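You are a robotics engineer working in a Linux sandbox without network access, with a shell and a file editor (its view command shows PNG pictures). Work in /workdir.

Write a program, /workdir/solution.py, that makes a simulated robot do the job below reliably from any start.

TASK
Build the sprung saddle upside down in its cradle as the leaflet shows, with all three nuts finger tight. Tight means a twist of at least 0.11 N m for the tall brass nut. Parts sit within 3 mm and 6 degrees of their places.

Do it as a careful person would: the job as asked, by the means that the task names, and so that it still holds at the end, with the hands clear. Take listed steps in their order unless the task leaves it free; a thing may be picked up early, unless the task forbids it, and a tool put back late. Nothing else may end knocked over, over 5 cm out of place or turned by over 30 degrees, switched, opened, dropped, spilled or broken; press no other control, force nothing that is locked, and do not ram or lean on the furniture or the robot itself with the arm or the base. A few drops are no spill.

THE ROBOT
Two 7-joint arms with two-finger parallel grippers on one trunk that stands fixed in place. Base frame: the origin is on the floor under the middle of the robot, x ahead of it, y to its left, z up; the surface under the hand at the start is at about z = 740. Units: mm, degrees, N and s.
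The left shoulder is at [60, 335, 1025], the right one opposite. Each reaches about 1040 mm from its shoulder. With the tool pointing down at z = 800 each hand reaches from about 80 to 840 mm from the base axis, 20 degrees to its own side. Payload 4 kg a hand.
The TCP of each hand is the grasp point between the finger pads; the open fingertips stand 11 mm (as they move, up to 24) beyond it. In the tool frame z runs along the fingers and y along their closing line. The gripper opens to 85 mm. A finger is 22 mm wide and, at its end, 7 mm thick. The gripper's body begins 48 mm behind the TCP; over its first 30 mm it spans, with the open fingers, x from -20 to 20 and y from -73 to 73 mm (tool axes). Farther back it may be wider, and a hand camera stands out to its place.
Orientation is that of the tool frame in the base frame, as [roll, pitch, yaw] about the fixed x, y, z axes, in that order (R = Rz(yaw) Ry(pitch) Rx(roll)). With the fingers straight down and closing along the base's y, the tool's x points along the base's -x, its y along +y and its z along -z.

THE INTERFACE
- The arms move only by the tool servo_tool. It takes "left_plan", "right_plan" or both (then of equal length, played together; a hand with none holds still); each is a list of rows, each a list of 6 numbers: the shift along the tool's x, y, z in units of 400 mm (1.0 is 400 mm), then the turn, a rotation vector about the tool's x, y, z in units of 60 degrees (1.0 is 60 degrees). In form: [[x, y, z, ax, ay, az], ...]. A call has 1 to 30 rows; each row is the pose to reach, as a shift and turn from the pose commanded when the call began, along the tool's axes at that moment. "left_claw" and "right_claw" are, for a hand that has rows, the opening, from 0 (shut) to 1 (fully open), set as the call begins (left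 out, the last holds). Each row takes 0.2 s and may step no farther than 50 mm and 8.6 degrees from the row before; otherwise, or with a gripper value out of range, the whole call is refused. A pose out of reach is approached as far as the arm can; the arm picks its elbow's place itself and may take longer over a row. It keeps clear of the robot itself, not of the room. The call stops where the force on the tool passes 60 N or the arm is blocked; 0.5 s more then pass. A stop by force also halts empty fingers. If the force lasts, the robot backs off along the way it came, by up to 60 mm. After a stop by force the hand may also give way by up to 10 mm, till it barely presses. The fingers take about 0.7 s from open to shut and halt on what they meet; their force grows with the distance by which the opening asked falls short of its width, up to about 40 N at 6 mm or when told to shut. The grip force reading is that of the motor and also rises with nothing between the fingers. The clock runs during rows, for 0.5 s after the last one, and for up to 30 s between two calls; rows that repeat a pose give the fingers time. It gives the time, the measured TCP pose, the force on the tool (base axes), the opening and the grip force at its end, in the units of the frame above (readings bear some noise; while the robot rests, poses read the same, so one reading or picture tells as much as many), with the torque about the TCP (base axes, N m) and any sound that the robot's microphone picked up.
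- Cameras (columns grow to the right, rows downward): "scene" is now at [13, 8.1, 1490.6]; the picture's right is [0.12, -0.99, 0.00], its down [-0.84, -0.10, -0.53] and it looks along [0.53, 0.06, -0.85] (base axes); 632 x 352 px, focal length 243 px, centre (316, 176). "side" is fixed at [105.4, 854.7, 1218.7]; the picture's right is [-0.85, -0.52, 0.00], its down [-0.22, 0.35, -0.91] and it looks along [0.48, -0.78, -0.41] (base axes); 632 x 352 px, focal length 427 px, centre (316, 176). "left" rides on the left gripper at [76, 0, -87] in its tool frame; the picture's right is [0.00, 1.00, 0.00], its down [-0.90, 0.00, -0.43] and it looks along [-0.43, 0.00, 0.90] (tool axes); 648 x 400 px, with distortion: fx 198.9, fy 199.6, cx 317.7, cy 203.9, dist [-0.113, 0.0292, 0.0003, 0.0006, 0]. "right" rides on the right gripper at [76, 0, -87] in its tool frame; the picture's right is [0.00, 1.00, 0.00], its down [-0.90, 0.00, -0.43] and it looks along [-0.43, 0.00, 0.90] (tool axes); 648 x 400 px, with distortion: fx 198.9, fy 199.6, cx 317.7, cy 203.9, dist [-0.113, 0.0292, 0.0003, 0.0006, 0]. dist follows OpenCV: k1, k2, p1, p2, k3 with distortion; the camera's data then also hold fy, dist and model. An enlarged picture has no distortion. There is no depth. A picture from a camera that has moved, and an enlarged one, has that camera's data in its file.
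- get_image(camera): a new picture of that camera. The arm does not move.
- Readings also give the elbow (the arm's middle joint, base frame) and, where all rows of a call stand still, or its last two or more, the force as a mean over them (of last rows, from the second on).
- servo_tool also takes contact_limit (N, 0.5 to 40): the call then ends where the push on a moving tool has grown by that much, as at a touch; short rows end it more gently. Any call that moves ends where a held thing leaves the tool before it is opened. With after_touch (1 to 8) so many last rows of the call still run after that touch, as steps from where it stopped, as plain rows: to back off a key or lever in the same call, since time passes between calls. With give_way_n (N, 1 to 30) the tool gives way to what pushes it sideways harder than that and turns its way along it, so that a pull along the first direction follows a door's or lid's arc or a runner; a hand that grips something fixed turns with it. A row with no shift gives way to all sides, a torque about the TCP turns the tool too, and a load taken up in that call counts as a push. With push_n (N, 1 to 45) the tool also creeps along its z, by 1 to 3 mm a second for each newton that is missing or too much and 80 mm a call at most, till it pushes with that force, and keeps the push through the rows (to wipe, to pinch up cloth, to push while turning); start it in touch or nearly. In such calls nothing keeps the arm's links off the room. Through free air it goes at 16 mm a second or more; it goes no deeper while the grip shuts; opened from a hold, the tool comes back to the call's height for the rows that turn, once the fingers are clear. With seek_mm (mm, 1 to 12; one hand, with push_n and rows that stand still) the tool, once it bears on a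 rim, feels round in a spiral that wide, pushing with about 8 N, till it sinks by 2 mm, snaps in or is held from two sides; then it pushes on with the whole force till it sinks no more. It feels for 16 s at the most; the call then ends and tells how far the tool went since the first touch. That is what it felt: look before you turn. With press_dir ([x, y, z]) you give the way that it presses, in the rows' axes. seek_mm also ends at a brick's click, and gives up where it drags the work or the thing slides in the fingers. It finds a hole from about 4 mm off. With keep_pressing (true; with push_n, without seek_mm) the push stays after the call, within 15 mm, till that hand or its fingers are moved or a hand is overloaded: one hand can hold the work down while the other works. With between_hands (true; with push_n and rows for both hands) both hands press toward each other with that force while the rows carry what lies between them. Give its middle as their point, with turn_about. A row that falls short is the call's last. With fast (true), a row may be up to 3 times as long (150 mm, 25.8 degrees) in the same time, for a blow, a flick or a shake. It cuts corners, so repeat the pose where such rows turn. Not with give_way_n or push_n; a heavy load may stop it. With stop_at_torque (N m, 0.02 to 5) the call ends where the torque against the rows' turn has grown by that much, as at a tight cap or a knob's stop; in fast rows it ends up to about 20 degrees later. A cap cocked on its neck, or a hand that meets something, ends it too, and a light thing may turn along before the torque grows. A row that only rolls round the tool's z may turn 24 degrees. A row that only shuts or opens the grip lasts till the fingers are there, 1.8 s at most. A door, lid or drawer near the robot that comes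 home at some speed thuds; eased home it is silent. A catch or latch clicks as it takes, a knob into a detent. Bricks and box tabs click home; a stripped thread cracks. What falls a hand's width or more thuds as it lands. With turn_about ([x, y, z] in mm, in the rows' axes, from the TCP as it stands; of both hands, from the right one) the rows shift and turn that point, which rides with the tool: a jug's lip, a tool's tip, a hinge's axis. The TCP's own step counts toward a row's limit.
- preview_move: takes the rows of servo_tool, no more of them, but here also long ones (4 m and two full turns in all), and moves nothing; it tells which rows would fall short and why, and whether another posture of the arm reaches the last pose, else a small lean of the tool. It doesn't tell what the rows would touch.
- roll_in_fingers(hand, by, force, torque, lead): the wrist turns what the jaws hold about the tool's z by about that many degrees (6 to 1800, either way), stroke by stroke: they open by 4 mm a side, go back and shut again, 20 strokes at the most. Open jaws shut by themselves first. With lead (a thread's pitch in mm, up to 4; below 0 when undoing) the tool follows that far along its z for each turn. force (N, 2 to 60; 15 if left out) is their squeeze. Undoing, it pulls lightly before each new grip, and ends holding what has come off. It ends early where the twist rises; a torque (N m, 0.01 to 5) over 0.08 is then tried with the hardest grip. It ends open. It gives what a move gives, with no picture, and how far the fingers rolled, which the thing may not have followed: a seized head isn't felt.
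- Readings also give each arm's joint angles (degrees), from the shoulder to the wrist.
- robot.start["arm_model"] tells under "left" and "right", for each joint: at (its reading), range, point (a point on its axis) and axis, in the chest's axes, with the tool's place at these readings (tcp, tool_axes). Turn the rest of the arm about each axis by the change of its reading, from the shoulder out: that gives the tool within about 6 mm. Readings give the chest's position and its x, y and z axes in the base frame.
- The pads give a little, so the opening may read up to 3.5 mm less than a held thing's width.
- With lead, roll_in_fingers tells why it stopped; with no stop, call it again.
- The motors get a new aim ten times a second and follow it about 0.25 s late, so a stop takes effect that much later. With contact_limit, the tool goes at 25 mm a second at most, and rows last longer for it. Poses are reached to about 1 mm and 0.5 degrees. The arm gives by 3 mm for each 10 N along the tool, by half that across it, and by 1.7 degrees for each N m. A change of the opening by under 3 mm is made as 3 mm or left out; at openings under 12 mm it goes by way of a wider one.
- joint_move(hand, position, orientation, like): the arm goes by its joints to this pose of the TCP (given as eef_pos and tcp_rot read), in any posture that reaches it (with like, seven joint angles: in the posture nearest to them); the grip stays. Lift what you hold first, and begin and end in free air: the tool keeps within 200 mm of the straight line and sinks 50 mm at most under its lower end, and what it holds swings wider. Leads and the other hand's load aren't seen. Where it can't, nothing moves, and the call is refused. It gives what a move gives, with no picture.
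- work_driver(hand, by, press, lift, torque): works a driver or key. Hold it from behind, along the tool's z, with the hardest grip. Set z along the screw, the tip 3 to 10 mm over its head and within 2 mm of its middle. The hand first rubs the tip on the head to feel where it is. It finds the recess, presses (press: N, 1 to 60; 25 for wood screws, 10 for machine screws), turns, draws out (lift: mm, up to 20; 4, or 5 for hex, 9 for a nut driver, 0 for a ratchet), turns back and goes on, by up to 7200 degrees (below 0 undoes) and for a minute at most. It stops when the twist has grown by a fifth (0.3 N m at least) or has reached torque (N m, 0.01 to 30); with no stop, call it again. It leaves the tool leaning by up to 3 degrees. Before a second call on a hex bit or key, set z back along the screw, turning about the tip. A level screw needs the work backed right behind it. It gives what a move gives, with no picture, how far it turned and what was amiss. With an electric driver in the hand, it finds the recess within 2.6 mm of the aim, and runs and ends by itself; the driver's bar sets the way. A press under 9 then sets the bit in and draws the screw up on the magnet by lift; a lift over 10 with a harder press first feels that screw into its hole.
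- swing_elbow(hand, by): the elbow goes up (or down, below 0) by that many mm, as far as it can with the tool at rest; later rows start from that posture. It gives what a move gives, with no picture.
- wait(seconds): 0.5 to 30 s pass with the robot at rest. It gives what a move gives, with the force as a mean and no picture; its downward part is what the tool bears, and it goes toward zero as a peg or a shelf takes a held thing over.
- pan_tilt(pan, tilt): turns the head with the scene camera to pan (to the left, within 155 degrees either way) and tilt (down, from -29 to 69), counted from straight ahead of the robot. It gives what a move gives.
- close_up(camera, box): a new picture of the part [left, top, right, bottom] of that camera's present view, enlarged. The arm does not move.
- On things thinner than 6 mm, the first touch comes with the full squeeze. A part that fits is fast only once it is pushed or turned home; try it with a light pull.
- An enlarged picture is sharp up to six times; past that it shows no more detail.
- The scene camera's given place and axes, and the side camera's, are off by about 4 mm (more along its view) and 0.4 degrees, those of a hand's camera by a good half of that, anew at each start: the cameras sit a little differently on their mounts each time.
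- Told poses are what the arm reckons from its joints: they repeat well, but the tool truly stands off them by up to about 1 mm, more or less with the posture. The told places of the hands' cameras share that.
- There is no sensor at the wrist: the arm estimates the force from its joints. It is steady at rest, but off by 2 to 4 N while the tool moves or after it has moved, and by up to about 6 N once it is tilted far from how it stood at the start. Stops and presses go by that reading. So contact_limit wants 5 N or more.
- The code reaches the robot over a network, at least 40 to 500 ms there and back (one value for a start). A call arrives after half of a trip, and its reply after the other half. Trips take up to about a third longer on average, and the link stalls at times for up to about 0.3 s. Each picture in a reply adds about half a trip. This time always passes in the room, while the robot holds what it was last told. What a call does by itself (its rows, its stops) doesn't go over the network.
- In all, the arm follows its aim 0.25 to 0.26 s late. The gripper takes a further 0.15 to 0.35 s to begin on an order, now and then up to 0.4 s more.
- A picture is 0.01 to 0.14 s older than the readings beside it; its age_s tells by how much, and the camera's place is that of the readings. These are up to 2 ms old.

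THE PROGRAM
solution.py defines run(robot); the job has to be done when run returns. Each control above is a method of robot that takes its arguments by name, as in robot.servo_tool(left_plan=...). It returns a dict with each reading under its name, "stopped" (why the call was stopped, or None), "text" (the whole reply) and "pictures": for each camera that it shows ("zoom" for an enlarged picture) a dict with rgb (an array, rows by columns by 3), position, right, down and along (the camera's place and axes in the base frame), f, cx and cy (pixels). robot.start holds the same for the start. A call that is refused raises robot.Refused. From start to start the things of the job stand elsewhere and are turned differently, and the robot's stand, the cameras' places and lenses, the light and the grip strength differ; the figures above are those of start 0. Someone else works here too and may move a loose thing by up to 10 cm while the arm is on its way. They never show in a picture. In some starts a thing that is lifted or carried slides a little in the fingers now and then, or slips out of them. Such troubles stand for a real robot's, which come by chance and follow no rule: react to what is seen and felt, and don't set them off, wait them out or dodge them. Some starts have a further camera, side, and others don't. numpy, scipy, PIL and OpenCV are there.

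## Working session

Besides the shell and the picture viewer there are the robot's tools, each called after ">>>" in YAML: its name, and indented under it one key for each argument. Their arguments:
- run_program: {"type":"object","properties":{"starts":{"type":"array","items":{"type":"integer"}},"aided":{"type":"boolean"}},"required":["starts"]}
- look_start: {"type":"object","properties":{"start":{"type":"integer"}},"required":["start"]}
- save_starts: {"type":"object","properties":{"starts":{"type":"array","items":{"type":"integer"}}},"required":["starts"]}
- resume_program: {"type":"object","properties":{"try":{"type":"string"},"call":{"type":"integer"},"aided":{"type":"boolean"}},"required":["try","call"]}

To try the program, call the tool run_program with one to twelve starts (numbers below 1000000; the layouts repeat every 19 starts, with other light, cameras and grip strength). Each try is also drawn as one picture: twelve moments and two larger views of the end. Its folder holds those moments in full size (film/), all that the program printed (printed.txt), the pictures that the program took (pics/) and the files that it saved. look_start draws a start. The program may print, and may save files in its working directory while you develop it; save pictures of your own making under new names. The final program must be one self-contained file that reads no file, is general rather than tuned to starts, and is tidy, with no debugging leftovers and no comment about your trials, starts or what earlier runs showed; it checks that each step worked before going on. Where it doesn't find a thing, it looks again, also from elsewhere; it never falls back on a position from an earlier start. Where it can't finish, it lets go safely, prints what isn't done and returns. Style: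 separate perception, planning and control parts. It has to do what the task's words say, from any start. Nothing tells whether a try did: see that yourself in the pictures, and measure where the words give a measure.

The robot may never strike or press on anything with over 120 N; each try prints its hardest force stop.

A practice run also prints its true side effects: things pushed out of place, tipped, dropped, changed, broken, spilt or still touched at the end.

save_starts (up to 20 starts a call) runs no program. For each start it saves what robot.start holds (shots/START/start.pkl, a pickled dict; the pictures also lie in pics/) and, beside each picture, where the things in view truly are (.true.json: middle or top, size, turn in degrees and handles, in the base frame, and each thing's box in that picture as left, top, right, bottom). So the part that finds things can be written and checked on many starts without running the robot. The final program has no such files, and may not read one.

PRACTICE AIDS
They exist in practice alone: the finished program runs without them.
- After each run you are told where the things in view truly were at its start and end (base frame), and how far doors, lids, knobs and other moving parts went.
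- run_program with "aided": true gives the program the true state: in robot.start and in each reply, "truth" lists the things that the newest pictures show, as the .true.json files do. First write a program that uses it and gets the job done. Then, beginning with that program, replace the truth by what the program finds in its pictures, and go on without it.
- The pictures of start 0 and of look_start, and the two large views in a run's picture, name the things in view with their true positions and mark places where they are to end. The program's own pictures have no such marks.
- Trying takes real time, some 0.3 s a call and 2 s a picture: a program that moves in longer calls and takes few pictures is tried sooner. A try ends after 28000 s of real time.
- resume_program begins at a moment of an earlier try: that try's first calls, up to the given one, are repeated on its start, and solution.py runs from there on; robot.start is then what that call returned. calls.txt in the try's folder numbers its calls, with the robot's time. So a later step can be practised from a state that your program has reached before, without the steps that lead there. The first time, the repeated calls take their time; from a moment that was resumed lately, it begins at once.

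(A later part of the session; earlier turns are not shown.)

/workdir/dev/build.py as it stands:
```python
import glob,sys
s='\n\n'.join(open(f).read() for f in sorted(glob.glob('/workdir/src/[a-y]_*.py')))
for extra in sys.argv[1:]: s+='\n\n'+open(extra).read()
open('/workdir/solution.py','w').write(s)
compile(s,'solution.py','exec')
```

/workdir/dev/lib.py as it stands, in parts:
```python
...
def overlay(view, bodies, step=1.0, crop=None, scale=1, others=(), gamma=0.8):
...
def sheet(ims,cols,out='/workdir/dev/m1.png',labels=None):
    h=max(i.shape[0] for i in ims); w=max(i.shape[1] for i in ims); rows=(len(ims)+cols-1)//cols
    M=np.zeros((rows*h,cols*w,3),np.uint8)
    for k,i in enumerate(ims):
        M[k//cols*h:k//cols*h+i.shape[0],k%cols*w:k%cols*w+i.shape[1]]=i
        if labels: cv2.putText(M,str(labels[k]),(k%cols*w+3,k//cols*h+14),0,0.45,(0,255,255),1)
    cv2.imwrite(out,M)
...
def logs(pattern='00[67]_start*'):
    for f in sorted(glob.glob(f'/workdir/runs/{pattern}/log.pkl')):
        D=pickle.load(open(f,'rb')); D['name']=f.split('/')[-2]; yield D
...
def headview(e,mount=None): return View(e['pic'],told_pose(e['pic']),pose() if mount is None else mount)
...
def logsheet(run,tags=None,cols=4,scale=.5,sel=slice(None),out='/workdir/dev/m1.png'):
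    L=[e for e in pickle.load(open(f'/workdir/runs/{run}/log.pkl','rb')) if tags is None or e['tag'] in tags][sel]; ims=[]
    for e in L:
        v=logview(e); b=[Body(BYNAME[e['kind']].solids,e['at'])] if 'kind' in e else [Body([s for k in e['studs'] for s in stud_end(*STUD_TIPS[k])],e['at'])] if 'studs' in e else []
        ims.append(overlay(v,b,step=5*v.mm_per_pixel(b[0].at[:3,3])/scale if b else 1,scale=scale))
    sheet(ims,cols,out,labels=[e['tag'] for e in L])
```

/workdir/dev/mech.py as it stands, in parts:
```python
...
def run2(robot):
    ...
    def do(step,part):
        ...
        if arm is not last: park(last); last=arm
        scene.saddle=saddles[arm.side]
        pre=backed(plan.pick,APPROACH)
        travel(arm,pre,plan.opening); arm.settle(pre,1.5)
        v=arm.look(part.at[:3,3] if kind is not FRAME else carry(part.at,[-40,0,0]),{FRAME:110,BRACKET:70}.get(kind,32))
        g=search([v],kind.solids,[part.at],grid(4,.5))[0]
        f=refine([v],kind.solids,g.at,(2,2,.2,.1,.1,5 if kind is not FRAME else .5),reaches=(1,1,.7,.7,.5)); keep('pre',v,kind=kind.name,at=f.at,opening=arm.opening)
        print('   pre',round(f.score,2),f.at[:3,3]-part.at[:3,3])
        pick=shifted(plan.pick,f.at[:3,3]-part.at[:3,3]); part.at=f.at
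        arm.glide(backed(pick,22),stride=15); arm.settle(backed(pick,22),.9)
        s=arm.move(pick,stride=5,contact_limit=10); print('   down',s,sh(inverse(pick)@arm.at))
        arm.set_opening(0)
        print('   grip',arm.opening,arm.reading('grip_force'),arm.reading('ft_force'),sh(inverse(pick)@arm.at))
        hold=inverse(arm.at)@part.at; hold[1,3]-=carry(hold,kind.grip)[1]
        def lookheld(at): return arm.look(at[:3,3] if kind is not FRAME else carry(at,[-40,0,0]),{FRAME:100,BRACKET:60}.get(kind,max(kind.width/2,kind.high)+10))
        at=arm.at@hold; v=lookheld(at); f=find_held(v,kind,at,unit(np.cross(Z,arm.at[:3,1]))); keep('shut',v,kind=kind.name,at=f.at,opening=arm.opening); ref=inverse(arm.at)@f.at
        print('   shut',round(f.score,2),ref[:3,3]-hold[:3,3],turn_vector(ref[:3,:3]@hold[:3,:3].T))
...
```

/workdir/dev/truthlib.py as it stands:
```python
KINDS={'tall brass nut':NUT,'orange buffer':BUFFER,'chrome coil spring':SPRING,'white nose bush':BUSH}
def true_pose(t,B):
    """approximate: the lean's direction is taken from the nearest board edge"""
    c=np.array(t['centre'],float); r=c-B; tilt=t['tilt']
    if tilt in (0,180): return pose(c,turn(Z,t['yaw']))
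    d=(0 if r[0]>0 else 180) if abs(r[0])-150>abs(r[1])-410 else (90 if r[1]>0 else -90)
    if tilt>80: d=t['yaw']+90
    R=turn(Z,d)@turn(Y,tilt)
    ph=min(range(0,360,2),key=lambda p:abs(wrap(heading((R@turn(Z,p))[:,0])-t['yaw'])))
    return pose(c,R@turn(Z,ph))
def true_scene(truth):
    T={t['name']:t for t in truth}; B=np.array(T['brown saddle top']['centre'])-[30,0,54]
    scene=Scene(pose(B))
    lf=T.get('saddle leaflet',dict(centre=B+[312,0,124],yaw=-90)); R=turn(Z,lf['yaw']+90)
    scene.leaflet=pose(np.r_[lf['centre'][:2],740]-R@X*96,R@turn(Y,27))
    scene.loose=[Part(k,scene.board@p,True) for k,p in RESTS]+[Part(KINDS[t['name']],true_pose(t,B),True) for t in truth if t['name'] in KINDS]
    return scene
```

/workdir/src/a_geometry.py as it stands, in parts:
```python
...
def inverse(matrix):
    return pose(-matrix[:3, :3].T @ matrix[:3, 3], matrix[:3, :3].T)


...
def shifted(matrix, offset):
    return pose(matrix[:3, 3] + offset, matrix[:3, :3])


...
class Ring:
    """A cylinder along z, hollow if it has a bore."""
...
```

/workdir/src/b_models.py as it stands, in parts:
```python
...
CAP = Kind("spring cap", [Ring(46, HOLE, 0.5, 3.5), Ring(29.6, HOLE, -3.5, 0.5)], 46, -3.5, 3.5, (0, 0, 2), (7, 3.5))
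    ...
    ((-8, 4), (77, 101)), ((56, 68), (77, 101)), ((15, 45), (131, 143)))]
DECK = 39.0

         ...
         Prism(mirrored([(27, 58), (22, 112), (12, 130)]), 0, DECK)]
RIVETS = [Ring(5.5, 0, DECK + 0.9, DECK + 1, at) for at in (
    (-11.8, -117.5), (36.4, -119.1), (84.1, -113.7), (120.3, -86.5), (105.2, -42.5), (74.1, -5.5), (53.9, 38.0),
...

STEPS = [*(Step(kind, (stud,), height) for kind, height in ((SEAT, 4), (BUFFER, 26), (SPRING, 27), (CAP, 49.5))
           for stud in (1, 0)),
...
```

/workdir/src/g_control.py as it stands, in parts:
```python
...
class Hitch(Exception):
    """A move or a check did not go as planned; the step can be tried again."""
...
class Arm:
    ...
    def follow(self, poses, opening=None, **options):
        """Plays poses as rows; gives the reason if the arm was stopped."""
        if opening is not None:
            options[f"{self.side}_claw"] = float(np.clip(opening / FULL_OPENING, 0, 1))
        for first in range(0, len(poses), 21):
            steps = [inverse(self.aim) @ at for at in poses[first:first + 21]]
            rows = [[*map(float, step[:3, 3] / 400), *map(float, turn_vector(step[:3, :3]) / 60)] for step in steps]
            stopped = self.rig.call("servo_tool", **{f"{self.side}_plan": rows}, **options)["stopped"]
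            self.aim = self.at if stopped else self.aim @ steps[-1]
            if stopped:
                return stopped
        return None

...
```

```bash
cd /workdir; grep -v "^  File\|^    [a-z~^ ]*[(~^]" runs/014_start42/printed.txt | cut -c1-230 | head -150
```

```text
B [475.  95. 749.] 13
left pads 0.81 saddle 0.79 [-0.71 -0.18 -0.05  0.01  0.03 -0.01] [-0.02 -0.08  0.03 -0.05  0.02  0.02]
right pads 0.77 saddle 0.75 [-0.12  0.31  0.53  0.01  0.02 -0.04] [ 0.2  -0.07  0.03 -0.04 -0.1   0.  ]
-- spring seat on the far rear stud right 6.8 t 47.8
   pre 0.36 [ 0.28  0.39 -0.08]
   down None [-0.11 -0.13  0.46 -0.    0.   -0.  ]
   grip 44.5 34.4 [-0.1  1.6  1.7] [-0.11 -0.13  0.26 -0.    0.1  -0.  ]
   shut 0.34 [0.15 0.02 0.  ] [ 0.    0.53 -0.  ]
   lift None 44.5
   held 0.36 [-0.   -0.07  0.1 ] [ 0.    0.16 -0.  ] 44.5
   stud 0.69 [ 0.44  0.26  0.   -0.    0.    0.  ]
   over [ 0.4  -0.01  0.06 -0.1  -0.19 -0.  ] [0.4 0.7 1.6]
   down False [ 0.44  0.13 -3.94 -0.1  -0.09 -0.  ] [-0.4  1.4  1.5]
   truth [([561.0, 17.0, 793.0], 0)] [560.29  17.5  792.48]
-- spring seat on the near rear stud right 6.8 t 78.1
   pre 0.33 [ 0.45  0.43 -0.05]
   down None [-0.05 -0.16  0.28  0.1   0.1   0.1 ]
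   grip 44.5 34.8 [-0.5  0.9  0.5] [ 0.02 -0.09 -0.02  0.1   0.1   0.1 ]
   shut 0.33 [0.05 0.08 0.  ] [-0.   -0.12 -0.  ]
   lift None 44.5
   held 0.38 [0.   0.   0.24] [ 0.    0.77 -0.  ] 44.5
   stud 0.64 [ 0.17  0.23  0.   -0.    0.   -0.  ]
   over [ 0.62 -0.01 -0.02 -0.1   0.2   0.  ] [-0.5 -0.2  0.4]
   down False [ 0.2  -0.15 -3.62 -0.1   0.2   0.  ] [0.2 0.3 1.2]
   truth [([449.0, 17.0, 793.0], 0)] [450.02  17.54 792.53]
-- buffer on the far rear stud right 1.0 t 106.2
   pre 0.7 [0.8  0.08 0.14]
   down None [ 0.2  -0.59  0.55  0.2  -0.1  -0.2 ]
   grip 22.7 35.0 [-0.9  0.5  0.7] [ 0.21 -0.08  0.15 -0.1  -0.2   0.2 ]
   shut 0.62 [-0.3   0.02  0.  ] [-0.  -0.4 -0. ]
   lift None 22.7
   held 0.59 [-0.   -0.04  0.03] [0. 0. 0.] 22.7
   stud 0.61 [ 0.38  0.51  0.   -0.    0.    0.  ]
   over [-0.19 -0.18  0.54 -0.09  0.09  0.  ] [-0.9  0.6  0.8]
   down False [ 0.5   0.22 -0.66  0.01  0.09  0.  ] [-1.9  0.6  6.2]
   truth [([560.0, 17.0, 815.0], 0)] [560.24  17.75 814.48]
-- buffer on the near rear stud right 1.0 t 132.9
   pre 0.04 [-2.5  -2.49  0.  ]
   down None [ 0.28  0.43 -0.09  0.2  -0.2   0.  ]
   grip 0.0 27.9 [-2.   1.1  1.2] [ 0.63  0.08 -0.19  0.2  -0.2   0.  ]
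   shut 0.06 [-7.24  0.    0.03] [-0.   -0.09  0.  ]
   lift None 0.0
   held 0.12 [-0.03  0.01 -5.6 ] [-0.    0.01  0.  ] 0.0
   stud 0.66 [ 0.48  0.39  0.   -0.    0.    0.  ]
   over [ 0.07 -0.24 -0.47  0.    0.01  0.1 ] [-0.2  1.3  0.2]
   down True [  0.38  -0.21 -52.17   0.    -0.09   0.6 ] [-0.9  0.5  0.8]
   seek None [  0.52  -0.07 -52.18   0.1    0.11   0.5 ] [-3.8  1.8  8.3] ['the right tool went since the first touch: [0.2, 0.0, 0.0]']
   down True [  0.52   1.77 -52.08   0.    -0.09   0.6 ] [-1.3  0.7 -0.2]
   seek None [ -0.06   5.87 -52.09   0.2    0.51   0.5 ] [-2.   4.6  8.7] ['the right tool went since the first touch: [3.1, -3.1, 0.0]']
   down True [ -0.34   5.73 -52.19   0.3    0.51   0.4 ] [-2.   0.9  1.1]
   seek stopped in row 2 (right hand): it sank and bears again, or is held from two sides; the commanded pose is now the measured one [ -1.81  10.34 -46.3    0.7    0.51   0.4 ] [-0.9  0.6  0. ] ['the right tool went since the fir
   down True [ -1.88  10.27 -46.3    0.7    0.51   0.4 ] [-1.2  0.5  0.9]
   seek stopped in row 2 (right hand): it sank and bears again, or is held from two sides; the commanded pose is now the measured one [  3.04  11.38 -13.42   0.2    0.41  -0.1 ] [ 0.1 -0.5  1.5] ['the right tool went since the fir
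   truth [] [450.34  17.71 814.52]
-- coil spring on the far rear stud right 0.7 t 207.8
   pre 0.4 [-1.35  0.67  0.03]
   down None [ 0.22 -0.38 -0.04  0.2   0.    0.1 ]
   grip 40.3 34.4 [-2.3  0.6  1.5] [ 0.32 -0.18 -0.24  0.1   0.1   0.1 ]
   shut 0.43 [ 0.17 -0.07  0.  ] [-0.   -0.11  0.  ]
   lift None 40.3
   held 0.43 [ 0.    0.   -0.18] [ 0.   -0.24  0.  ] 40.3
   stud 0.74 [-1.92 -0.74  0.    0.    0.   -0.  ]
   over [-0.01 -0.01  0.25 -0.   -0.01  0.  ] [-0.9 -0.5 -0.6]
   down False [ 0.82 -0.23 -0.55 -0.   -0.01  0.  ] [-1.9 -0.7  3.8]
   truth [([558.0, 17.0, 816.0], 0), ([558.0, 16.0, 793.0], 0)] [557.94  16.5  815.48]
-- coil spring on the near rear stud right 0.7 t 234.6
   pre 0.45 [0.73 0.64 0.06]
   down None [-1.2  -0.38  0.19  0.3   0.    0.1 ]
   grip 41.9 34.4 [ 0.   1.1 -0.1] [-0.99 -0.31 -0.11  0.3   0.    0.1 ]
   shut 0.45 [ 0.01 -0.02 -0.  ] [-0.    0.16  0.  ]
   lift None 41.9
   held 0.45 [ 0.   -0.05 -0.01] [-0.   -0.17 -0.  ] 41.9
   stud 0.73 [-2.18  0.14  0.   -0.    0.   -0.  ]
   over [-0.16  0.55  0.35 -0.09  0.09  0.1 ] [-0.7  0.2  0.1]
   down False [ 0.62  0.34 -0.44 -0.09  0.09  0.1 ] [-1.5  0.   4.4]
   truth [([447.0, 16.0, 793.0], 0), ([448.0, 17.0, 816.0], 0)] [447.68  17.46 815.52]
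-- spring cap on the far rear stud right 1.8 t 263.5
   pre 0.38 [-1.24  0.5  -0.11]
   down None [-0.26  0.34  0.13 -0.    0.1   0.  ]
   grip 44.5 34.4 [-0.2  1.4  0.9] [-0.14  0.27 -0.17 -0.    0.1   0.  ]
   shut 0.46 [-0.5  -0.02 -0.  ] [-0.    1.11  0.  ]
   lift None 44.5
   held 0.48 [-0.   -0.   -0.01] [-0.    0.17  0.  ] 44.5
   stud 0.59 [-1.89 -0.83  0.   -0.    0.    0.  ]
   over [ 0.47 -0.22 -0.21  0.01  0.02 -0.  ] [-0.3  0.5 -0.4]
   down False [ 0.01 -0.02 -0.31  0.01  0.02 -0.  ] [-1.6  0.3  4.1]
   truth [([558.0, 16.0, 838.0], 0)] [557.97  16.41 837.98]
-- spring cap on the near rear stud right 1.9 t 289.7
   pre 0.44 [-1.44  0.1  -0.19]
   down None [ 0.5   0.23 -0.05  0.1   0.1  -0.  ]
   grip 44.5 35.0 [-0.7  1.7  1.6] [ 0.33  0.08 -0.05  0.1   0.1  -0.  ]
   shut 0.46 [ 0.05 -0.01  0.  ] [ 0.   0.1 -0. ]
   lift None 44.5
   held 0.48 [-0.   -0.01 -0.13] [-0.   -0.06  0.  ] 44.5
   stud 0.56 [-1.95 -0.07 -0.    0.    0.   -0.  ]
   over [ 0.3   0.21  0.11 -0.1   0.13  0.  ] [0.2 1.2 0.7]
   down False [-0.2   0.21 -0.19 -0.1   0.13  0.  ] [-1.   0.8  3.8]
   truth [([447.0, 17.0, 838.0], 0)] [447.91  17.24 838.02]
-- nose bush on the nose stud left 4.0 t 315.9
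   pre 0.65 [-1.96  0.48 -0.09]
   down None [ 0.41  0.32 -0.13  0.   -0.3   0.1 ]
   grip 22.1 35.2 [ 0.4 -0.5  0.5] [ 0.51  0.3  -0.23  0.   -0.2   0.  ]
   shut 0.49 [-0.19 -0.01  0.  ] [-0.   -1.47 -0.  ]
   lift None 22.1
   held 0.45 [-0.    0.03  0.02] [-0.    0.07 -0.  ] 22.1
   stud 0.7 [-1.16 -0.73  0.    0.    0.    0.  ]
   over [-0.51  0.23 -0.05 -0.09  0.09  0.  ] [0.5 0.1 0.6]
   down False [ 0.31  0.22 -0.65 -0.09  0.09  0.  ] [-2.8 -0.7  7.2]
   truth [([504.0, 192.0, 800.0], 0)] [503.18 192.08 798.96]
-- rail frame on its studs left 0.9 t 348.4
   pre 0.62 [-0.94 -0.44 -0.36]
   down None [-0.46  0.56  0.2  -0.   -0.1  -0.  ]
   grip 49.6 34.8 [-0.7 -2.4 -0.9] [-0.56  0.16  0.    0.   -0.1   0.  ]
   shut 0.5 [-0.4   0.05  0.  ] [-0.    0.07 -0.  ]
   lift None 49.6
   held 0.54 [ 0.   -0.06  0.71] [-0.   -0.23  0.01] 49.6
   stud 0.46 [-1.89 -0.68 -0.    0.   -0.   -0.26]
   over [-0.07  0.06  0.19  0.12 -0.02 -0.09] [-1.1 -0.1 -2.4]
   down False [ 0.42 -0.55 -1.41  0.12 -0.02 -0.09] [-0.8  2.6  6.2]
   truth [([504.0, 104.0, 830.0], 0)] [502.08  15.99 840.92]
-- reflector bracket on its studs left 0.9 t 372.8
   pre 0.44 [-0.86 -0.39 -0.02]
   down None [-0.34  0.31  0.38 -0.1   0.1   0.2 ]
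   grip 10.9 35.0 [-1.2  0.8 -0.2] [ 0.16  0.31  0.28 -0.1   0.1   0.1 ]
   shut 0.3 [0.18 0.17 0.  ] [ 0.   -0.08  0.  ]
   lift None 10.9
   held 0.34 [-0.    0.06  0.64] [0.   0.24 0.  ] 10.9
   stud 0.53 [-2.1  -0.7   0.    0.    0.   -0.01]
   over [ 0.22  0.02  0.55  0.07 -0.07  0.04] [-0.7  0.1  0.3]
   down False [ 0.32  0.13 -1.15 -0.03 -0.07  0.04] [-3.3  0.7  5.2]
   truth [([503.0, 16.0, 863.0], 0)] [502.21  16.09 844.42]
-- nut on the far rear stud right 3.7 t 401.9
HITCH servo_tool was refused: row 1 steps farther than a row can; nothing moved [ 435.1 -207.7  899.5]
Traceback (most recent call last):
Refused: row 1 steps farther than a row can; nothing moved

The above exception was the direct cause of the following exception:

Traceback (most recent call last):
<run_path>.Hitch: servo_tool was refused: row 1 steps farther than a row can; nothing moved
```

View /workdir/runs/014_start42/film.png

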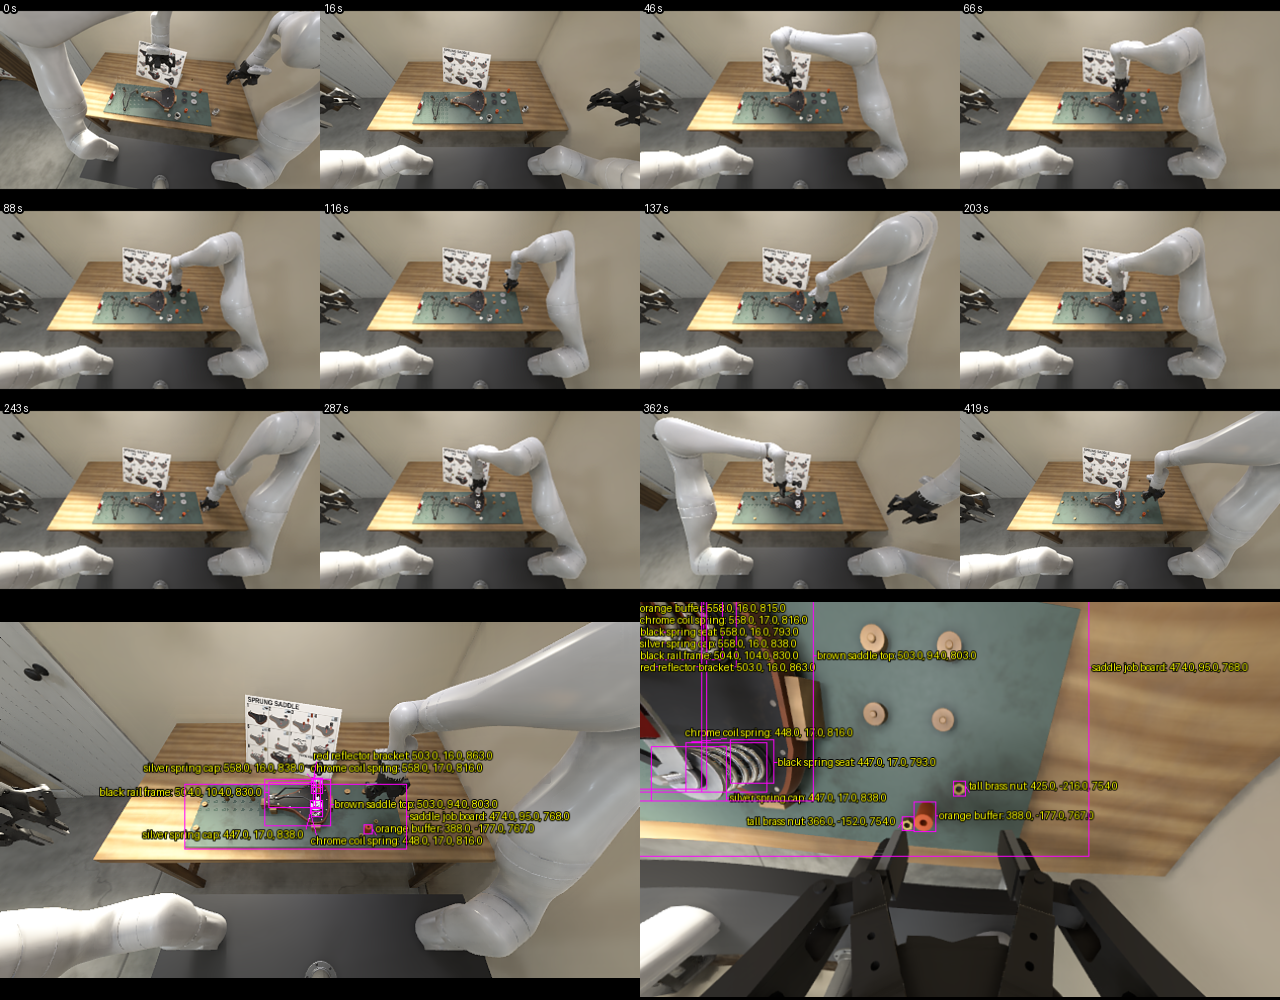

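```bash
cd /workdir; python3 - <<'E'
s=open('src/g_control.py').read()
s=s.replace('''            steps = [inverse(self.aim) @ at for at in poses[first:first + 21]]
''','''            batch = poses[first:first + 21]
            steps = [inverse(self.aim) @ at for at in batch]
''').replace("self.aim = self.at if stopped else self.aim @ steps[-1]","self.aim = self.at if stopped else batch[-1]")
open('src/g_control.py','w').write(s)
s=open('src/b_models.py').read()
s=s.replace("DECK = 39.0","DECK = 39.6").replace("Ring(5.5, 0, DECK + 0.9, DECK + 1, at)","Ring(5.5, 0, DECK + 0.3, DECK + 0.4, at)").replace("(CAP, 49.5)","(CAP, 49.2)")
open('src/b_models.py','w').write(s)
s=open('dev/mech.py').read()
s=s.replace("        pick=shifted(plan.pick,f.at","        if f.score<.2: raise Hitch('not there')\n        pick=shifted(plan.pick,f.at")
open('dev/mech.py','w').write(s)
E
cd dev; python3 build.py truthlib.py mech.py
```

```text
(no output)
```

>>> run_program:
  starts: [42]
  aided: true

```text
start 42: the program ran to its end; ended at 582 s after 263 calls; force stops 0; side effects: none; picture: runs/015_start42/film.png
truly, at the start (base frame, mm): black spring seat middle [575.0, -115.0, 765.0], turned -90.0 degrees; orange buffer middle [619.0, -247.0, 767.0], turned -140.0 degrees; chrome coil spring middle [357.0, -66.0, 772.0], turned 51.0 degrees; silver spring cap middle [575.0, -190.0, 764.0], turned -90.0 degrees; black spring seat middle [505.0, -115.0, 765.0], turned -90.0 degrees; orange buffer middle [413.0, -127.0, 767.0], turned 45.0 degrees; chrome coil spring middle [439.0, -351.0, 763.0], turned 21.0 degrees; silver spring cap middle [505.0, -190.0, 764.0], turned -90.0 degrees; white nose bush middle [357.0, -6.0, 760.0], turned -129.0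 degrees; black rail frame middle [450.0, 340.0, 780.0], turned 0.0 degrees; red reflector bracket middle [455.0, 480.0, 778.0], turned -90.0 degrees; tall brass nut middle [427.0, -216.0, 754.0], turned -144.0 degrees; tall brass nut middle [368.0, -152.0, 754.0], turned -99.0 degrees; brown saddle top middle [505.0, 95.0, 803.0], turned -90.0 degrees; saddle job board middle [475.0, 95.0, 768.0], turned -90.0 degrees; saddle leaflet middle [793.0, 131.0, 873.0], turned -106.0 degrees
truly, at the end (base frame, mm): black spring seat middle [451.0, 18.0, 793.0], turned -90.0 degrees; orange buffer middle [560.0, 18.0, 815.0], turned -120.0 degrees; chrome coil spring middle [561.0, 18.0, 816.0], turned 45.0 degrees; silver spring cap middle [451.0, 17.0, 838.0], turned -60.0 degrees; black spring seat middle [561.0, 17.0, 793.0], turned -105.0 degrees; orange buffer middle [451.0, 17.0, 815.0], turned 45.0 degrees; chrome coil spring middle [450.0, 17.0, 816.0], turned 76.0 degrees; silver spring cap middle [561.0, 18.0, 838.0], turned -75.0 degrees; white nose bush middle [505.0, 194.0, 800.0], turned -135.0 degrees; black rail frame middle [506.0, 105.0, 830.0], turned -90.0 degrees; red reflector bracket middle [506.0, 16.0, 863.0], turned -90.0 degrees; tall brass nut middle [700.0, -95.0, 747.0], turned -13.0 degrees; tall brass nut middle [561.0, 17.0, 854.0], turned -108.0 degrees; brown saddle top middle [505.0, 95.0, 803.0], turned -90.0 degrees; saddle job board middle [475.0, 95.0, 768.0], turned -90.0 degrees; saddle leaflet middle [793.0, 131.0, 873.0], turned -106.0 degrees
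r rear stud right 2.7 t 386.9
   pre 0.62 [0.05 0.39 0.06]
   down None [-0.    0.45  0.04  0.   -0.3   0.1 ]
   grip 14.1 34.5 [-1.2  0.9  0.8] [ 0.07  0.39 -0.06 -0.1   0.2   0.  ]
   shut 0.54 [-0.29  0.18 -0.  ] [-0.   -0.22  0.  ]
   lift None 14.1
   held 0.5 [ 0.   -0.13  0.04] [-0.    0.24  0.  ] 14.1
   stud 0.55 [0.26 0.34 0.   0.   0.   0.  ]
   over [-0.22 -0.04  0.49 -0.1   0.2   0.  ] [-1.5  1.9  0.2]
   tip None [ 0.12  0.16  5.89 -0.2   0.2   0.  ] [-0.6  0.8  1.7]
   roll time: 455.9 | None | ['stopped', 'text', 'time', 'chest position', 'chest axes', 'head pan, tilt', 'fingers rolled', 'strokes', 'truth', 'pictures'] [  -0.56    0.46   -3.71    0.64   -0.63 -179.9 ] 22.1 [-0.2  0.1  0. ]
time: 455.9
left_eef_pos: [200.1, 521.0, 1129.0]
left_tcp_rot: [179.8, 0.2, 52.9]
left_ft_force: [-1.6, -0.9, -0.5]
left_mean force: [-1.63, -0.8, -0.56]
left_moment: [0.21, -0.26, -0.09]
left_grip_width: 20.0
left_grip_force: 0.1
left_joint angles: [-15.7, -13.3, 28.5, 101.2, 6.1, 90.7, -9.2]
left_elbow: [-32.1, 310.0, 1435.0]
right_eef_pos: [560.4, 17.2, 878.8]
right_tcp_rot: [-179.5, -0.2, -134.9]
right_ft_force: [-0.2, 0.1, 0.0]
right_mean force: [-0.15, 0.08, -0.05]
right_moment: [-0.11, 0.01, -0.07]
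right_grip_width: 22.1
right_grip_force: 0.0
right_joint angles: [49.9, 51.3, 33.6, 63.3, -26.4, 72.6, -153.8]
right_elbow: [277.9, -80.9, 1284.9]
chest position: [0.1, -0.0, 1024.7]
chest axes: [[1.0, 0.0, 0.0], [0.0, 1.0, 0.0], [0.0, 0.0, 1.0]]
head pan, tilt: [0.0, 54.9]
fingers rolled: 720.0
strokes: 5
   roll time: 528.3 | None | ['stopped', 'text', 'time', 'chest position', 'chest axes', 'head pan, tilt', 'fingers rolled', 'strokes', 'truth', 'pictures'] [  -0.56    0.17   -2.31    0.8    -0.28 -169.5 ] 22.1 [0.4 0.1 0. ]
   roll time: 580.5 | the twist at the wrist rose to the torque asked for | ['stopped', 'text', 'time', 'chest position', 'chest axes', 'head pan, tilt', 'fingers rolled', 'strokes', 'truth', 'pictures'] [ -0.22   0.38  -0.41  -0.72  -0.48 123.  ] 22.1 [ 0.  -1.3 -0.8]
   truth [([561.0, 17.0, 854.0], 0)] [560.38  17.52 854.05]
-- nut on the near rear stud None None t 582.1
Traceback (most recent call last):
  File "solution.py", line 1217, in run
    try: run2(robot)
         ~~~~^^^^^^^
  File "solution.py", line 1314, in run2
    try: do(step,part); break
         ~~^^^^^^^^^^^
  File "solution.py", line 1252, in do
    arm=rig.arms[plan.side]
                 ^^^^^^^^^
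AttributeError: 'NoneType' object has no attribute 'side'
```

```bash
cd /workdir; grep -n "^--\|HITCH\|^\[\|seek\|True" runs/015_start42/printed.txt | cut -c1-260; cd dev;  python3 -c "
exec(open('lib.py').read())
logsheet('015_start42',cols=4,scale=.55,sel=slice(-18,None))"
```

```text
4:-- spring seat on the far rear stud right 6.6 t 48.1
15:-- spring seat on the near rear stud right 6.6 t 77.6
26:-- buffer on the far rear stud right 1.0 t 104.6
37:-- buffer on the near rear stud right 1.0 t 130.0
48:-- coil spring on the far rear stud right 0.7 t 154.8
59:-- coil spring on the near rear stud right 0.7 t 183.2
70:-- spring cap on the far rear stud right 1.7 t 210.9
81:-- spring cap on the near rear stud right 1.8 t 235.7
92:-- nose bush on the nose stud left 4.0 t 262.3
103:-- rail frame on its studs left 0.9 t 295.5
114:-- reflector bracket on its studs left 0.9 t 321.2
125:-- nut on the far rear stud right 3.7 t 350.0
131:HITCH the right arm does not get to its aim [538.6   5.7 903.5]
132:[{'name': 'tall brass nut', 'centre': [700.0, -95.0, 747.0], 'size': [14.0, 16.0, 11.0], 'yaw': -13.0, 'tilt': 90, 'foot_top_z': [740.0, 754.0]}]
133:-- nut on the far rear stud right 2.7 t 386.9
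171:-- nut on the near rear stud None None t 582.1
```

View /workdir/dev/m1.png

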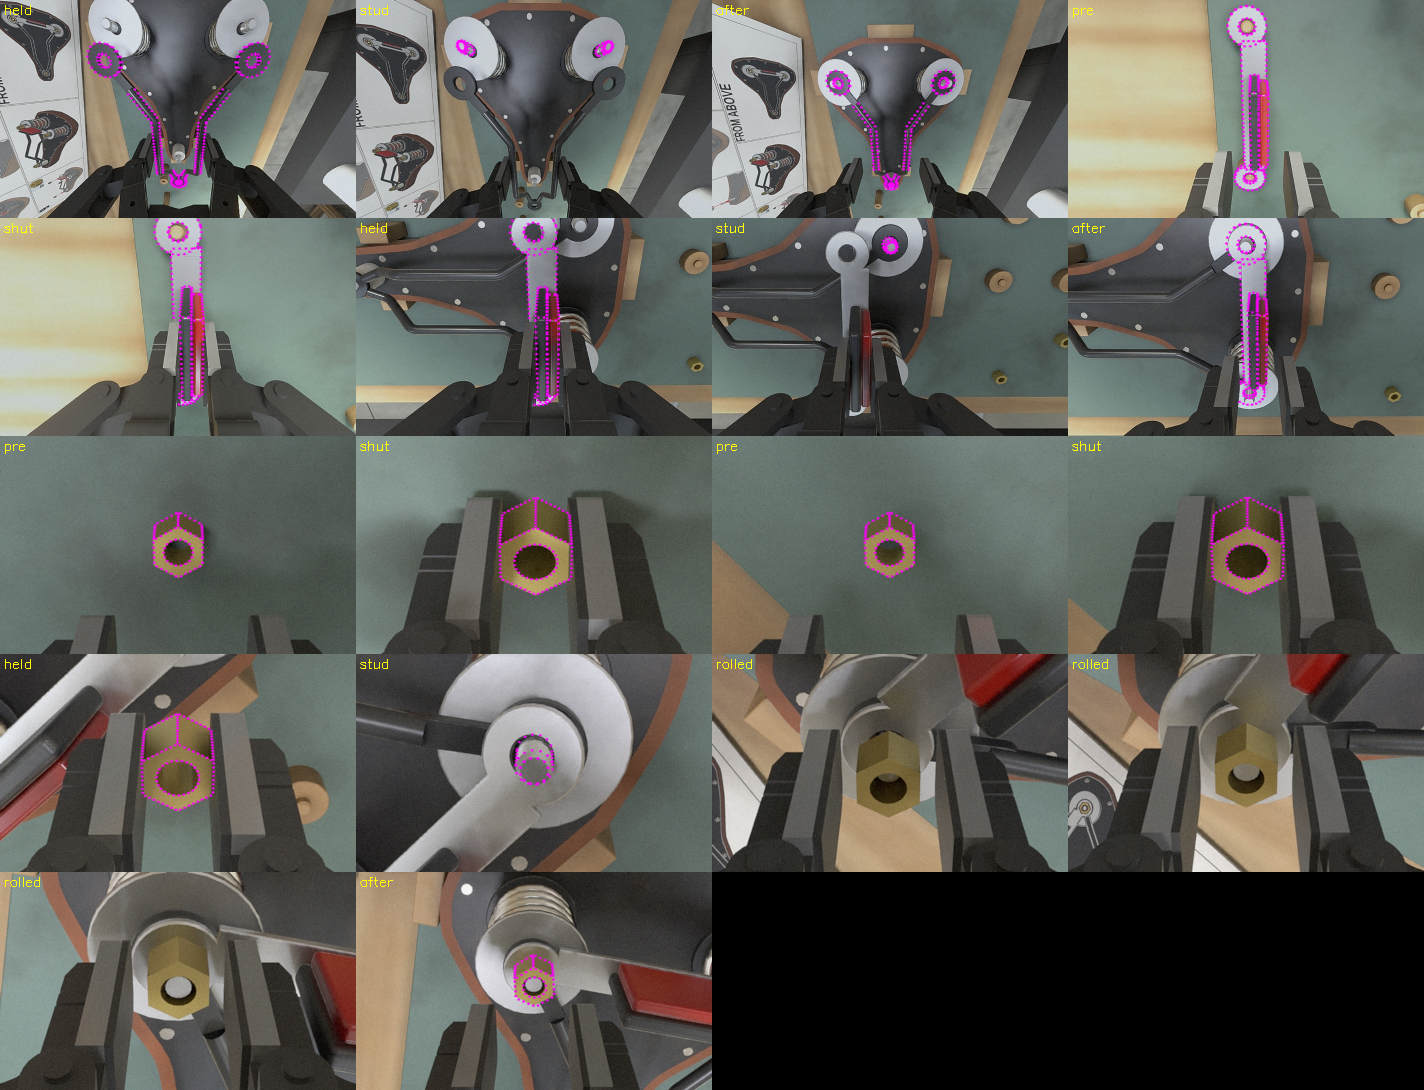

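```bash
cd /workdir; sed -n 125,131p runs/015_start42/printed.txt; awk '$2>345 && $2<390' runs/015_start42/calls.txt; cat > solution.py <<'E'
def run(robot):
    print(robot.start['text'])
    print({s:[j['range'] for j in robot.start['arm_model'][s]['joints']] for s in ('left','right')} if 'joints' in robot.start['arm_model']['left'] else robot.start['arm_model'])
E
```

```text
-- nut on the far rear stud right 3.7 t 350.0
   pre 0.6 [0.35 0.12 0.06]
   down None [-0.37  0.08 -0.65  0.    0.    0.1 ]
   grip 14.1 35.1 [0.5 1.7 0.5] [-0.27  0.09  0.15 -0.    0.1   0.1 ]
   shut 0.58 [-0.37  0.22 -0.  ] [-0.   -0.29  0.  ]
   lift None 14.1
HITCH the right arm does not get to its aim [538.6   5.7 903.5]
215 345.7 s servo_tool
216 347.5 s servo_tool
217 348.6 s wait
218 350.0 s servo_tool
219 350.1 s close_up
220 354.5 s servo_tool
221 356.4 s swing_elbow
222 359.6 s servo_tool
223 360.8 s servo_tool
224 360.9 s close_up
225 362.5 s servo_tool
226 364.3 s servo_tool
227 365.9 s servo_tool
228 367.0 s wait
229 367.1 s close_up
230 368.9 s servo_tool
231 373.4 s servo_tool
232 374.6 s servo_tool
233 375.8 s servo_tool
234 377.0 s servo_tool
235 379.7 s servo_tool
236 380.8 s wait
237 381.8 s servo_tool
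238 385.8 s servo_tool
239 386.9 s pan_tilt
240 387.0 s get_image
```

>>> resume_program:
  try: "015_start42"
  call: 234

```text
start 42: the program ran to its end; ended at 377 s after 0 calls; force stops 0; side effects: saddle reflector is still touched; saddle nut is still touched; picture: runs/016_start42/film.png
truly, at the start (base frame, mm): black spring seat middle [575.0, -115.0, 765.0], turned -90.0 degrees; orange buffer middle [619.0, -247.0, 767.0], turned -140.0 degrees; chrome coil spring middle [357.0, -66.0, 772.0], turned 51.0 degrees; silver spring cap middle [575.0, -190.0, 764.0], turned -90.0 degrees; black spring seat middle [505.0, -115.0, 765.0], turned -90.0 degrees; orange buffer middle [413.0, -127.0, 767.0], turned 45.0 degrees; chrome coil spring middle [439.0, -351.0, 763.0], turned 21.0 degrees; silver spring cap middle [505.0, -190.0, 764.0], turned -90.0 degrees; white nose bush middle [357.0, -6.0, 760.0], turned -129.0 degrees; black rail frame middle [450.0, 340.0, 780.0], turned 0.0 degrees; red reflector bracket middle [455.0, 480.0, 778.0], turned -90.0 degrees; tall brass nut middle [427.0, -216.0, 754.0], turned -144.0 degrees; tall brass nut middle [368.0, -152.0, 754.0], turned -99.0 degrees; brown saddle top middle [505.0, 95.0, 803.0], turned -90.0 degrees; saddle job board middle [475.0, 95.0, 768.0], turned -90.0 degrees; saddle leaflet middle [793.0, 131.0, 873.0], turned -106.0 degrees
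truly, at the end (base frame, mm): black spring seat middle [450.0, 17.0, 793.0], turned -90.0 degrees; orange buffer middle [560.0, 17.0, 815.0], turned -120.0 degrees; chrome coil spring middle [561.0, 17.0, 816.0], turned 45.0 degrees; silver spring cap middle [451.0, 17.0, 838.0], turned -60.0 degrees; black spring seat middle [561.0, 17.0, 793.0], turned -105.0 degrees; orange buffer middle [451.0, 17.0, 815.0], turned 45.0 degrees; chrome coil spring middle [450.0, 17.0, 816.0], turned 75.0 degrees; silver spring cap middle [561.0, 18.0, 838.0], turned -75.0 degrees; white nose bush middle [505.0, 194.0, 800.0], turned -135.0 degrees; black rail frame middle [506.0, 105.0, 830.0], turned -90.0 degrees; red reflector bracket middle [505.0, 17.0, 863.0], turned -90.0 degrees; tall brass nut middle [766.0, -187.0, 745.0], turned -100.0 degrees; tall brass nut middle [539.0, 6.0, 884.0], turned -120.0 degrees; tall brass nut middle [368.0, -152.0, 754.0], turned -99.0 degrees; brown saddle top middle [505.0, 95.0, 803.0], turned -90.0 degrees; saddle job board middle [475.0, 95.0, 768.0], turned -90.0 degrees
time: 377.0
left_eef_pos: [199.3, 521.0, 1129.2]
left_tcp_rot: [179.8, 0.2, 52.9]
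left_ft_force: [0.2, -0.1, -1.2]
left_moment: [0.06, 0.11, 0.22]
left_grip_width: 20.0
left_grip_force: 0.0
left_joint angles: [-15.7, -13.3, 28.5, 101.2, 6.1, 90.7, -9.3]
left_elbow: [-32.0, 310.0, 1435.0]
right_eef_pos: [538.6, 5.7, 903.4]
right_tcp_rot: [-179.6, 0.0, 30.1]
right_ft_force: [-5.9, -1.1, 42.9]
right_moment: [-0.1, 0.66, 0.05]
right_grip_width: 14.1
right_grip_force: 34.9
right_joint angles: [32.3, 44.2, -4.7, 67.3, 3.1, 68.6, -6.8]
right_elbow: [310.9, -178.0, 1326.9]
right joints allow a turn about the tool's z of: [200.0, -210.0]
chest position: [-0.8, -0.2, 1024.9]
chest axes: [[1.0, 0.0, 0.0009], [0.0, 1.0, 0.0001], [-0.0009, -0.0001, 1.0]]
head pan, tilt: [0.0, 54.9]
{'left': {'at': [21.1, 23.27, -19.74, 68.21, 7.6, 89.77, 140.63], 'range': [[-175.0, 175.0], [-126.0, 126.0], [-175.0, 175.0], [2.0, 145.0], [-175.0, 175.0], [-117.0, 117.0], [-175.0, 175.0]], 'point': [[60.0, 330.0, -128.4], [61.9, 335.0, 0.0], [141.8, 311.0, 193.3], [215.3, 276.2, 387.4], [372.4, 139.1, 387.4], [454.2, 71.8, 386.9], [453.9, 71.5, 219.5]], 'axis': [[0.0, 0.0, -1.0], [0.3599, 0.933, 0.0], [0.3686, -0.1422, 0.9187], [0.6283, 0.7665, -0.1334], [0.773, -0.6344, -0.0042], [0.6344, 0.773, -0.0011], [-0.0008, -0.0008, -1.0]], 'slides': [False, False, False, False, False, False, False], 'tcp': [453.8, 71.4, 77.4], 'tool_axes': [[-1.0, 0.0, 0.0008], [0.0, 1.0, -0.0008], [-0.0008, -0.0008, -1.0]]}, 'right': {'at': [29.04, 25.65, 52.58, 89.14, -20.8, 75.46, -153.92], 'range': [[-175.0, 175.0], [-126.0, 126.0], [-175.0, 175.0], [2.0, 145.0], [-175.0, 175.0], [-117.0, 117.0], [-175.0, 175.0]], 'point': [[60.0, -330.0, -128.4], [62.6, -334.7, 0.0], [145.3, -296.1, 189.7], [227.0, -246.3, 377.1], [410.5, -329.3, 322.9], [502.7, -374.2, 296.5], [503.1, -374.1, 129.1]], 'axis': [[0.0,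 0.0, 1.0], [-0.4854, 0.8743, 0.0], [-0.3784, -0.2101, -0.9015], [0.3309, 0.8788, -0.3437], [-0.8701, 0.4252, 0.2494], [0.4391, 0.8984, 0.0001], [-0.0016, 0.0006, 1.0]], 'slides': [False, False, False, False, False, False, False], 'tcp': [503.3, -374.2, -13.0], 'tool_axes': [[-1.0, -0.0006, -0.0016], [-0.0005, 1.0, -0.0006], [0.0016, -0.0006, -1.0]]}}
```

```bash
cd /workdir/dev; cat collect.py | head -60; cat > t9.py <<'E'
exec(open('lib.py').read())
for D in logs():
    print(D['name'],list(D.keys()))
    break
E
python3 t9.py
```

```text
import pickle
np.set_printoptions(precision=2,suppress=True,linewidth=160)
def run(robot):
    rig=Rig(robot); LOG=[]
    truth=robot.start['truth']
    T={t['name']:t for t in truth}
    B=np.array(T['brown saddle top']['centre'])-[30,0,54]
    R,L=rig.arms['right'],rig.arms['left']
    def log(tag,v,arm=None,**kw):
        pic=dict(rgb=v.rgb,f=v.f,cx=v.centre[0]+.5,cy=v.centre[1]+.5,position=v.told[:3,3],right=v.told[:3,0],down=v.told[:3,1],along=v.told[:3,2])
        LOG.append(dict(tag=tag,pic=pic,cam=arm.side if arm else 'scene',opening=arm.opening if arm else 0,tool=arm.at if arm else None,cit=arm.camera_in_tool if arm else None,**kw))
    def go(A,to,**kw):
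        s=A.move(to,**kw); e=inverse(to)@A.at
        if s or np.linalg.norm(e[:3,3])>4: print('!!',A.side,s,e[:3,3],turn_vector(e[:3,:3]),A.reading('joint angles'),np.array(posture(A.side,to)))
    park={'left':pose([230,590,1080],attitude(110)),'right':pose([260,-590,1080],attitude(-110))}
    for A in (L,R): go(A,park[A.side],opening=45); A.raise_elbow()
    rig.call('pan_tilt',pan=0,tilt=55); log('head',rig.head.whole())
    log('board',rig.head.look(B+[150,0,60],330))
    for c in ([-70,-380,0],[180,-380,0],[-70,0,0]): log('tile',rig.head.look(B+c,125))
    for A in (L,R):
        C=B+[30,-20,55]; out=heading(C-SHOULDERS[A.side])
        for dy,pitch in ((100,0),(0,-20),(-100,0)):
            for p2 in (0,-10,-20,10):
                to=viewpoint(A.camera_in_tool,C,250,out+dy,pitch+p2,18)
                if strain(A.side,to)<9: break
            else: print('no view',A.side,dy); continue
            go(A,to); log('saddle',A.look(C,140),A)
        for w in (85,50,20):
            go(A,pose(B+[-40,(300 if A is L else -330),200],attitude(0)),opening=w,rest=6)
            log('fingers',A.look(carry(A.at,[5,0,5]),w/2+20),A)
        A.follow([A.at],opening=45)
        if A is L: go(A,park['left'])
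        A.raise_elbow()
    for c in ([-60,-150,0],[60,-380,0]):
        to=viewpoint(R.camera_in_tool,B+c,400,heading(B+c-SHOULDERS['right']),0,10)
        if strain('right',to)<9: go(R,to); log('wide',R.look(B+c,170),R)
    for t in truth:
        if any(k in t['name'] for k in ('nut','buffer','coil','bush')):
            c=np.array(t['centre']); out=heading(c-SHOULDERS['right']); best=None
            for dy in range(-120,121,30):
                for pitch in (0,-15,15):
                    vs=[viewpoint(R.camera_in_tool,c,240,out+dy,pitch,a,s) for a,s in ((25,22),(5,-22))]
                    cost=sum(strain('right',v) for v in vs)+abs(pitch)/10+abs(dy)/100+(50 if (max(v[0,3] for v in vs)-B[0]>170 and abs(pitch)+abs(dy)>0 and pitch>0) else 0)
                    if best is None or cost<best[0]: best=(cost,vs)
            if best[0]==math.inf: print('no view',t); continue
            for v in best[1]:
                if max(R.at[0,3],v[0,3])-B[0]>150 and abs(R.at[1,3]-v[1,3])>200: go(R,pose([B[0]+40,B[1]-330,980],attitude(0)))
                go(R,v); log('part',R.look(c,50),R,thing=t)
    pickle.dump(dict(B=B,truth=truth,log=LOG),open('log.pkl','wb'))
006_start21 ['B', 'truth', 'log', 'name']
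```

```bash
cd /workdir/dev; cat > t9.py <<'E'
exec(open('lib.py').read())
ims=[]
for D in list(logs())[2:12:3]:
    for e in D['log']:
        if e['tag'] in('tile',) and len(ims)%3<2 or e['tag']=='board' and False: pass
    E=[e for e in D['log'] if e['tag'] in('board','tile')]
    for e in (E[0],E[1],E[2]): ims.append(overlay(headview(e),[],scale=.8,gamma=1))
    print(D['name'])
sheet(ims,3)
E
python3 t9.py
```

```text
007_start19
007_start23
007_start26
007_start35
```

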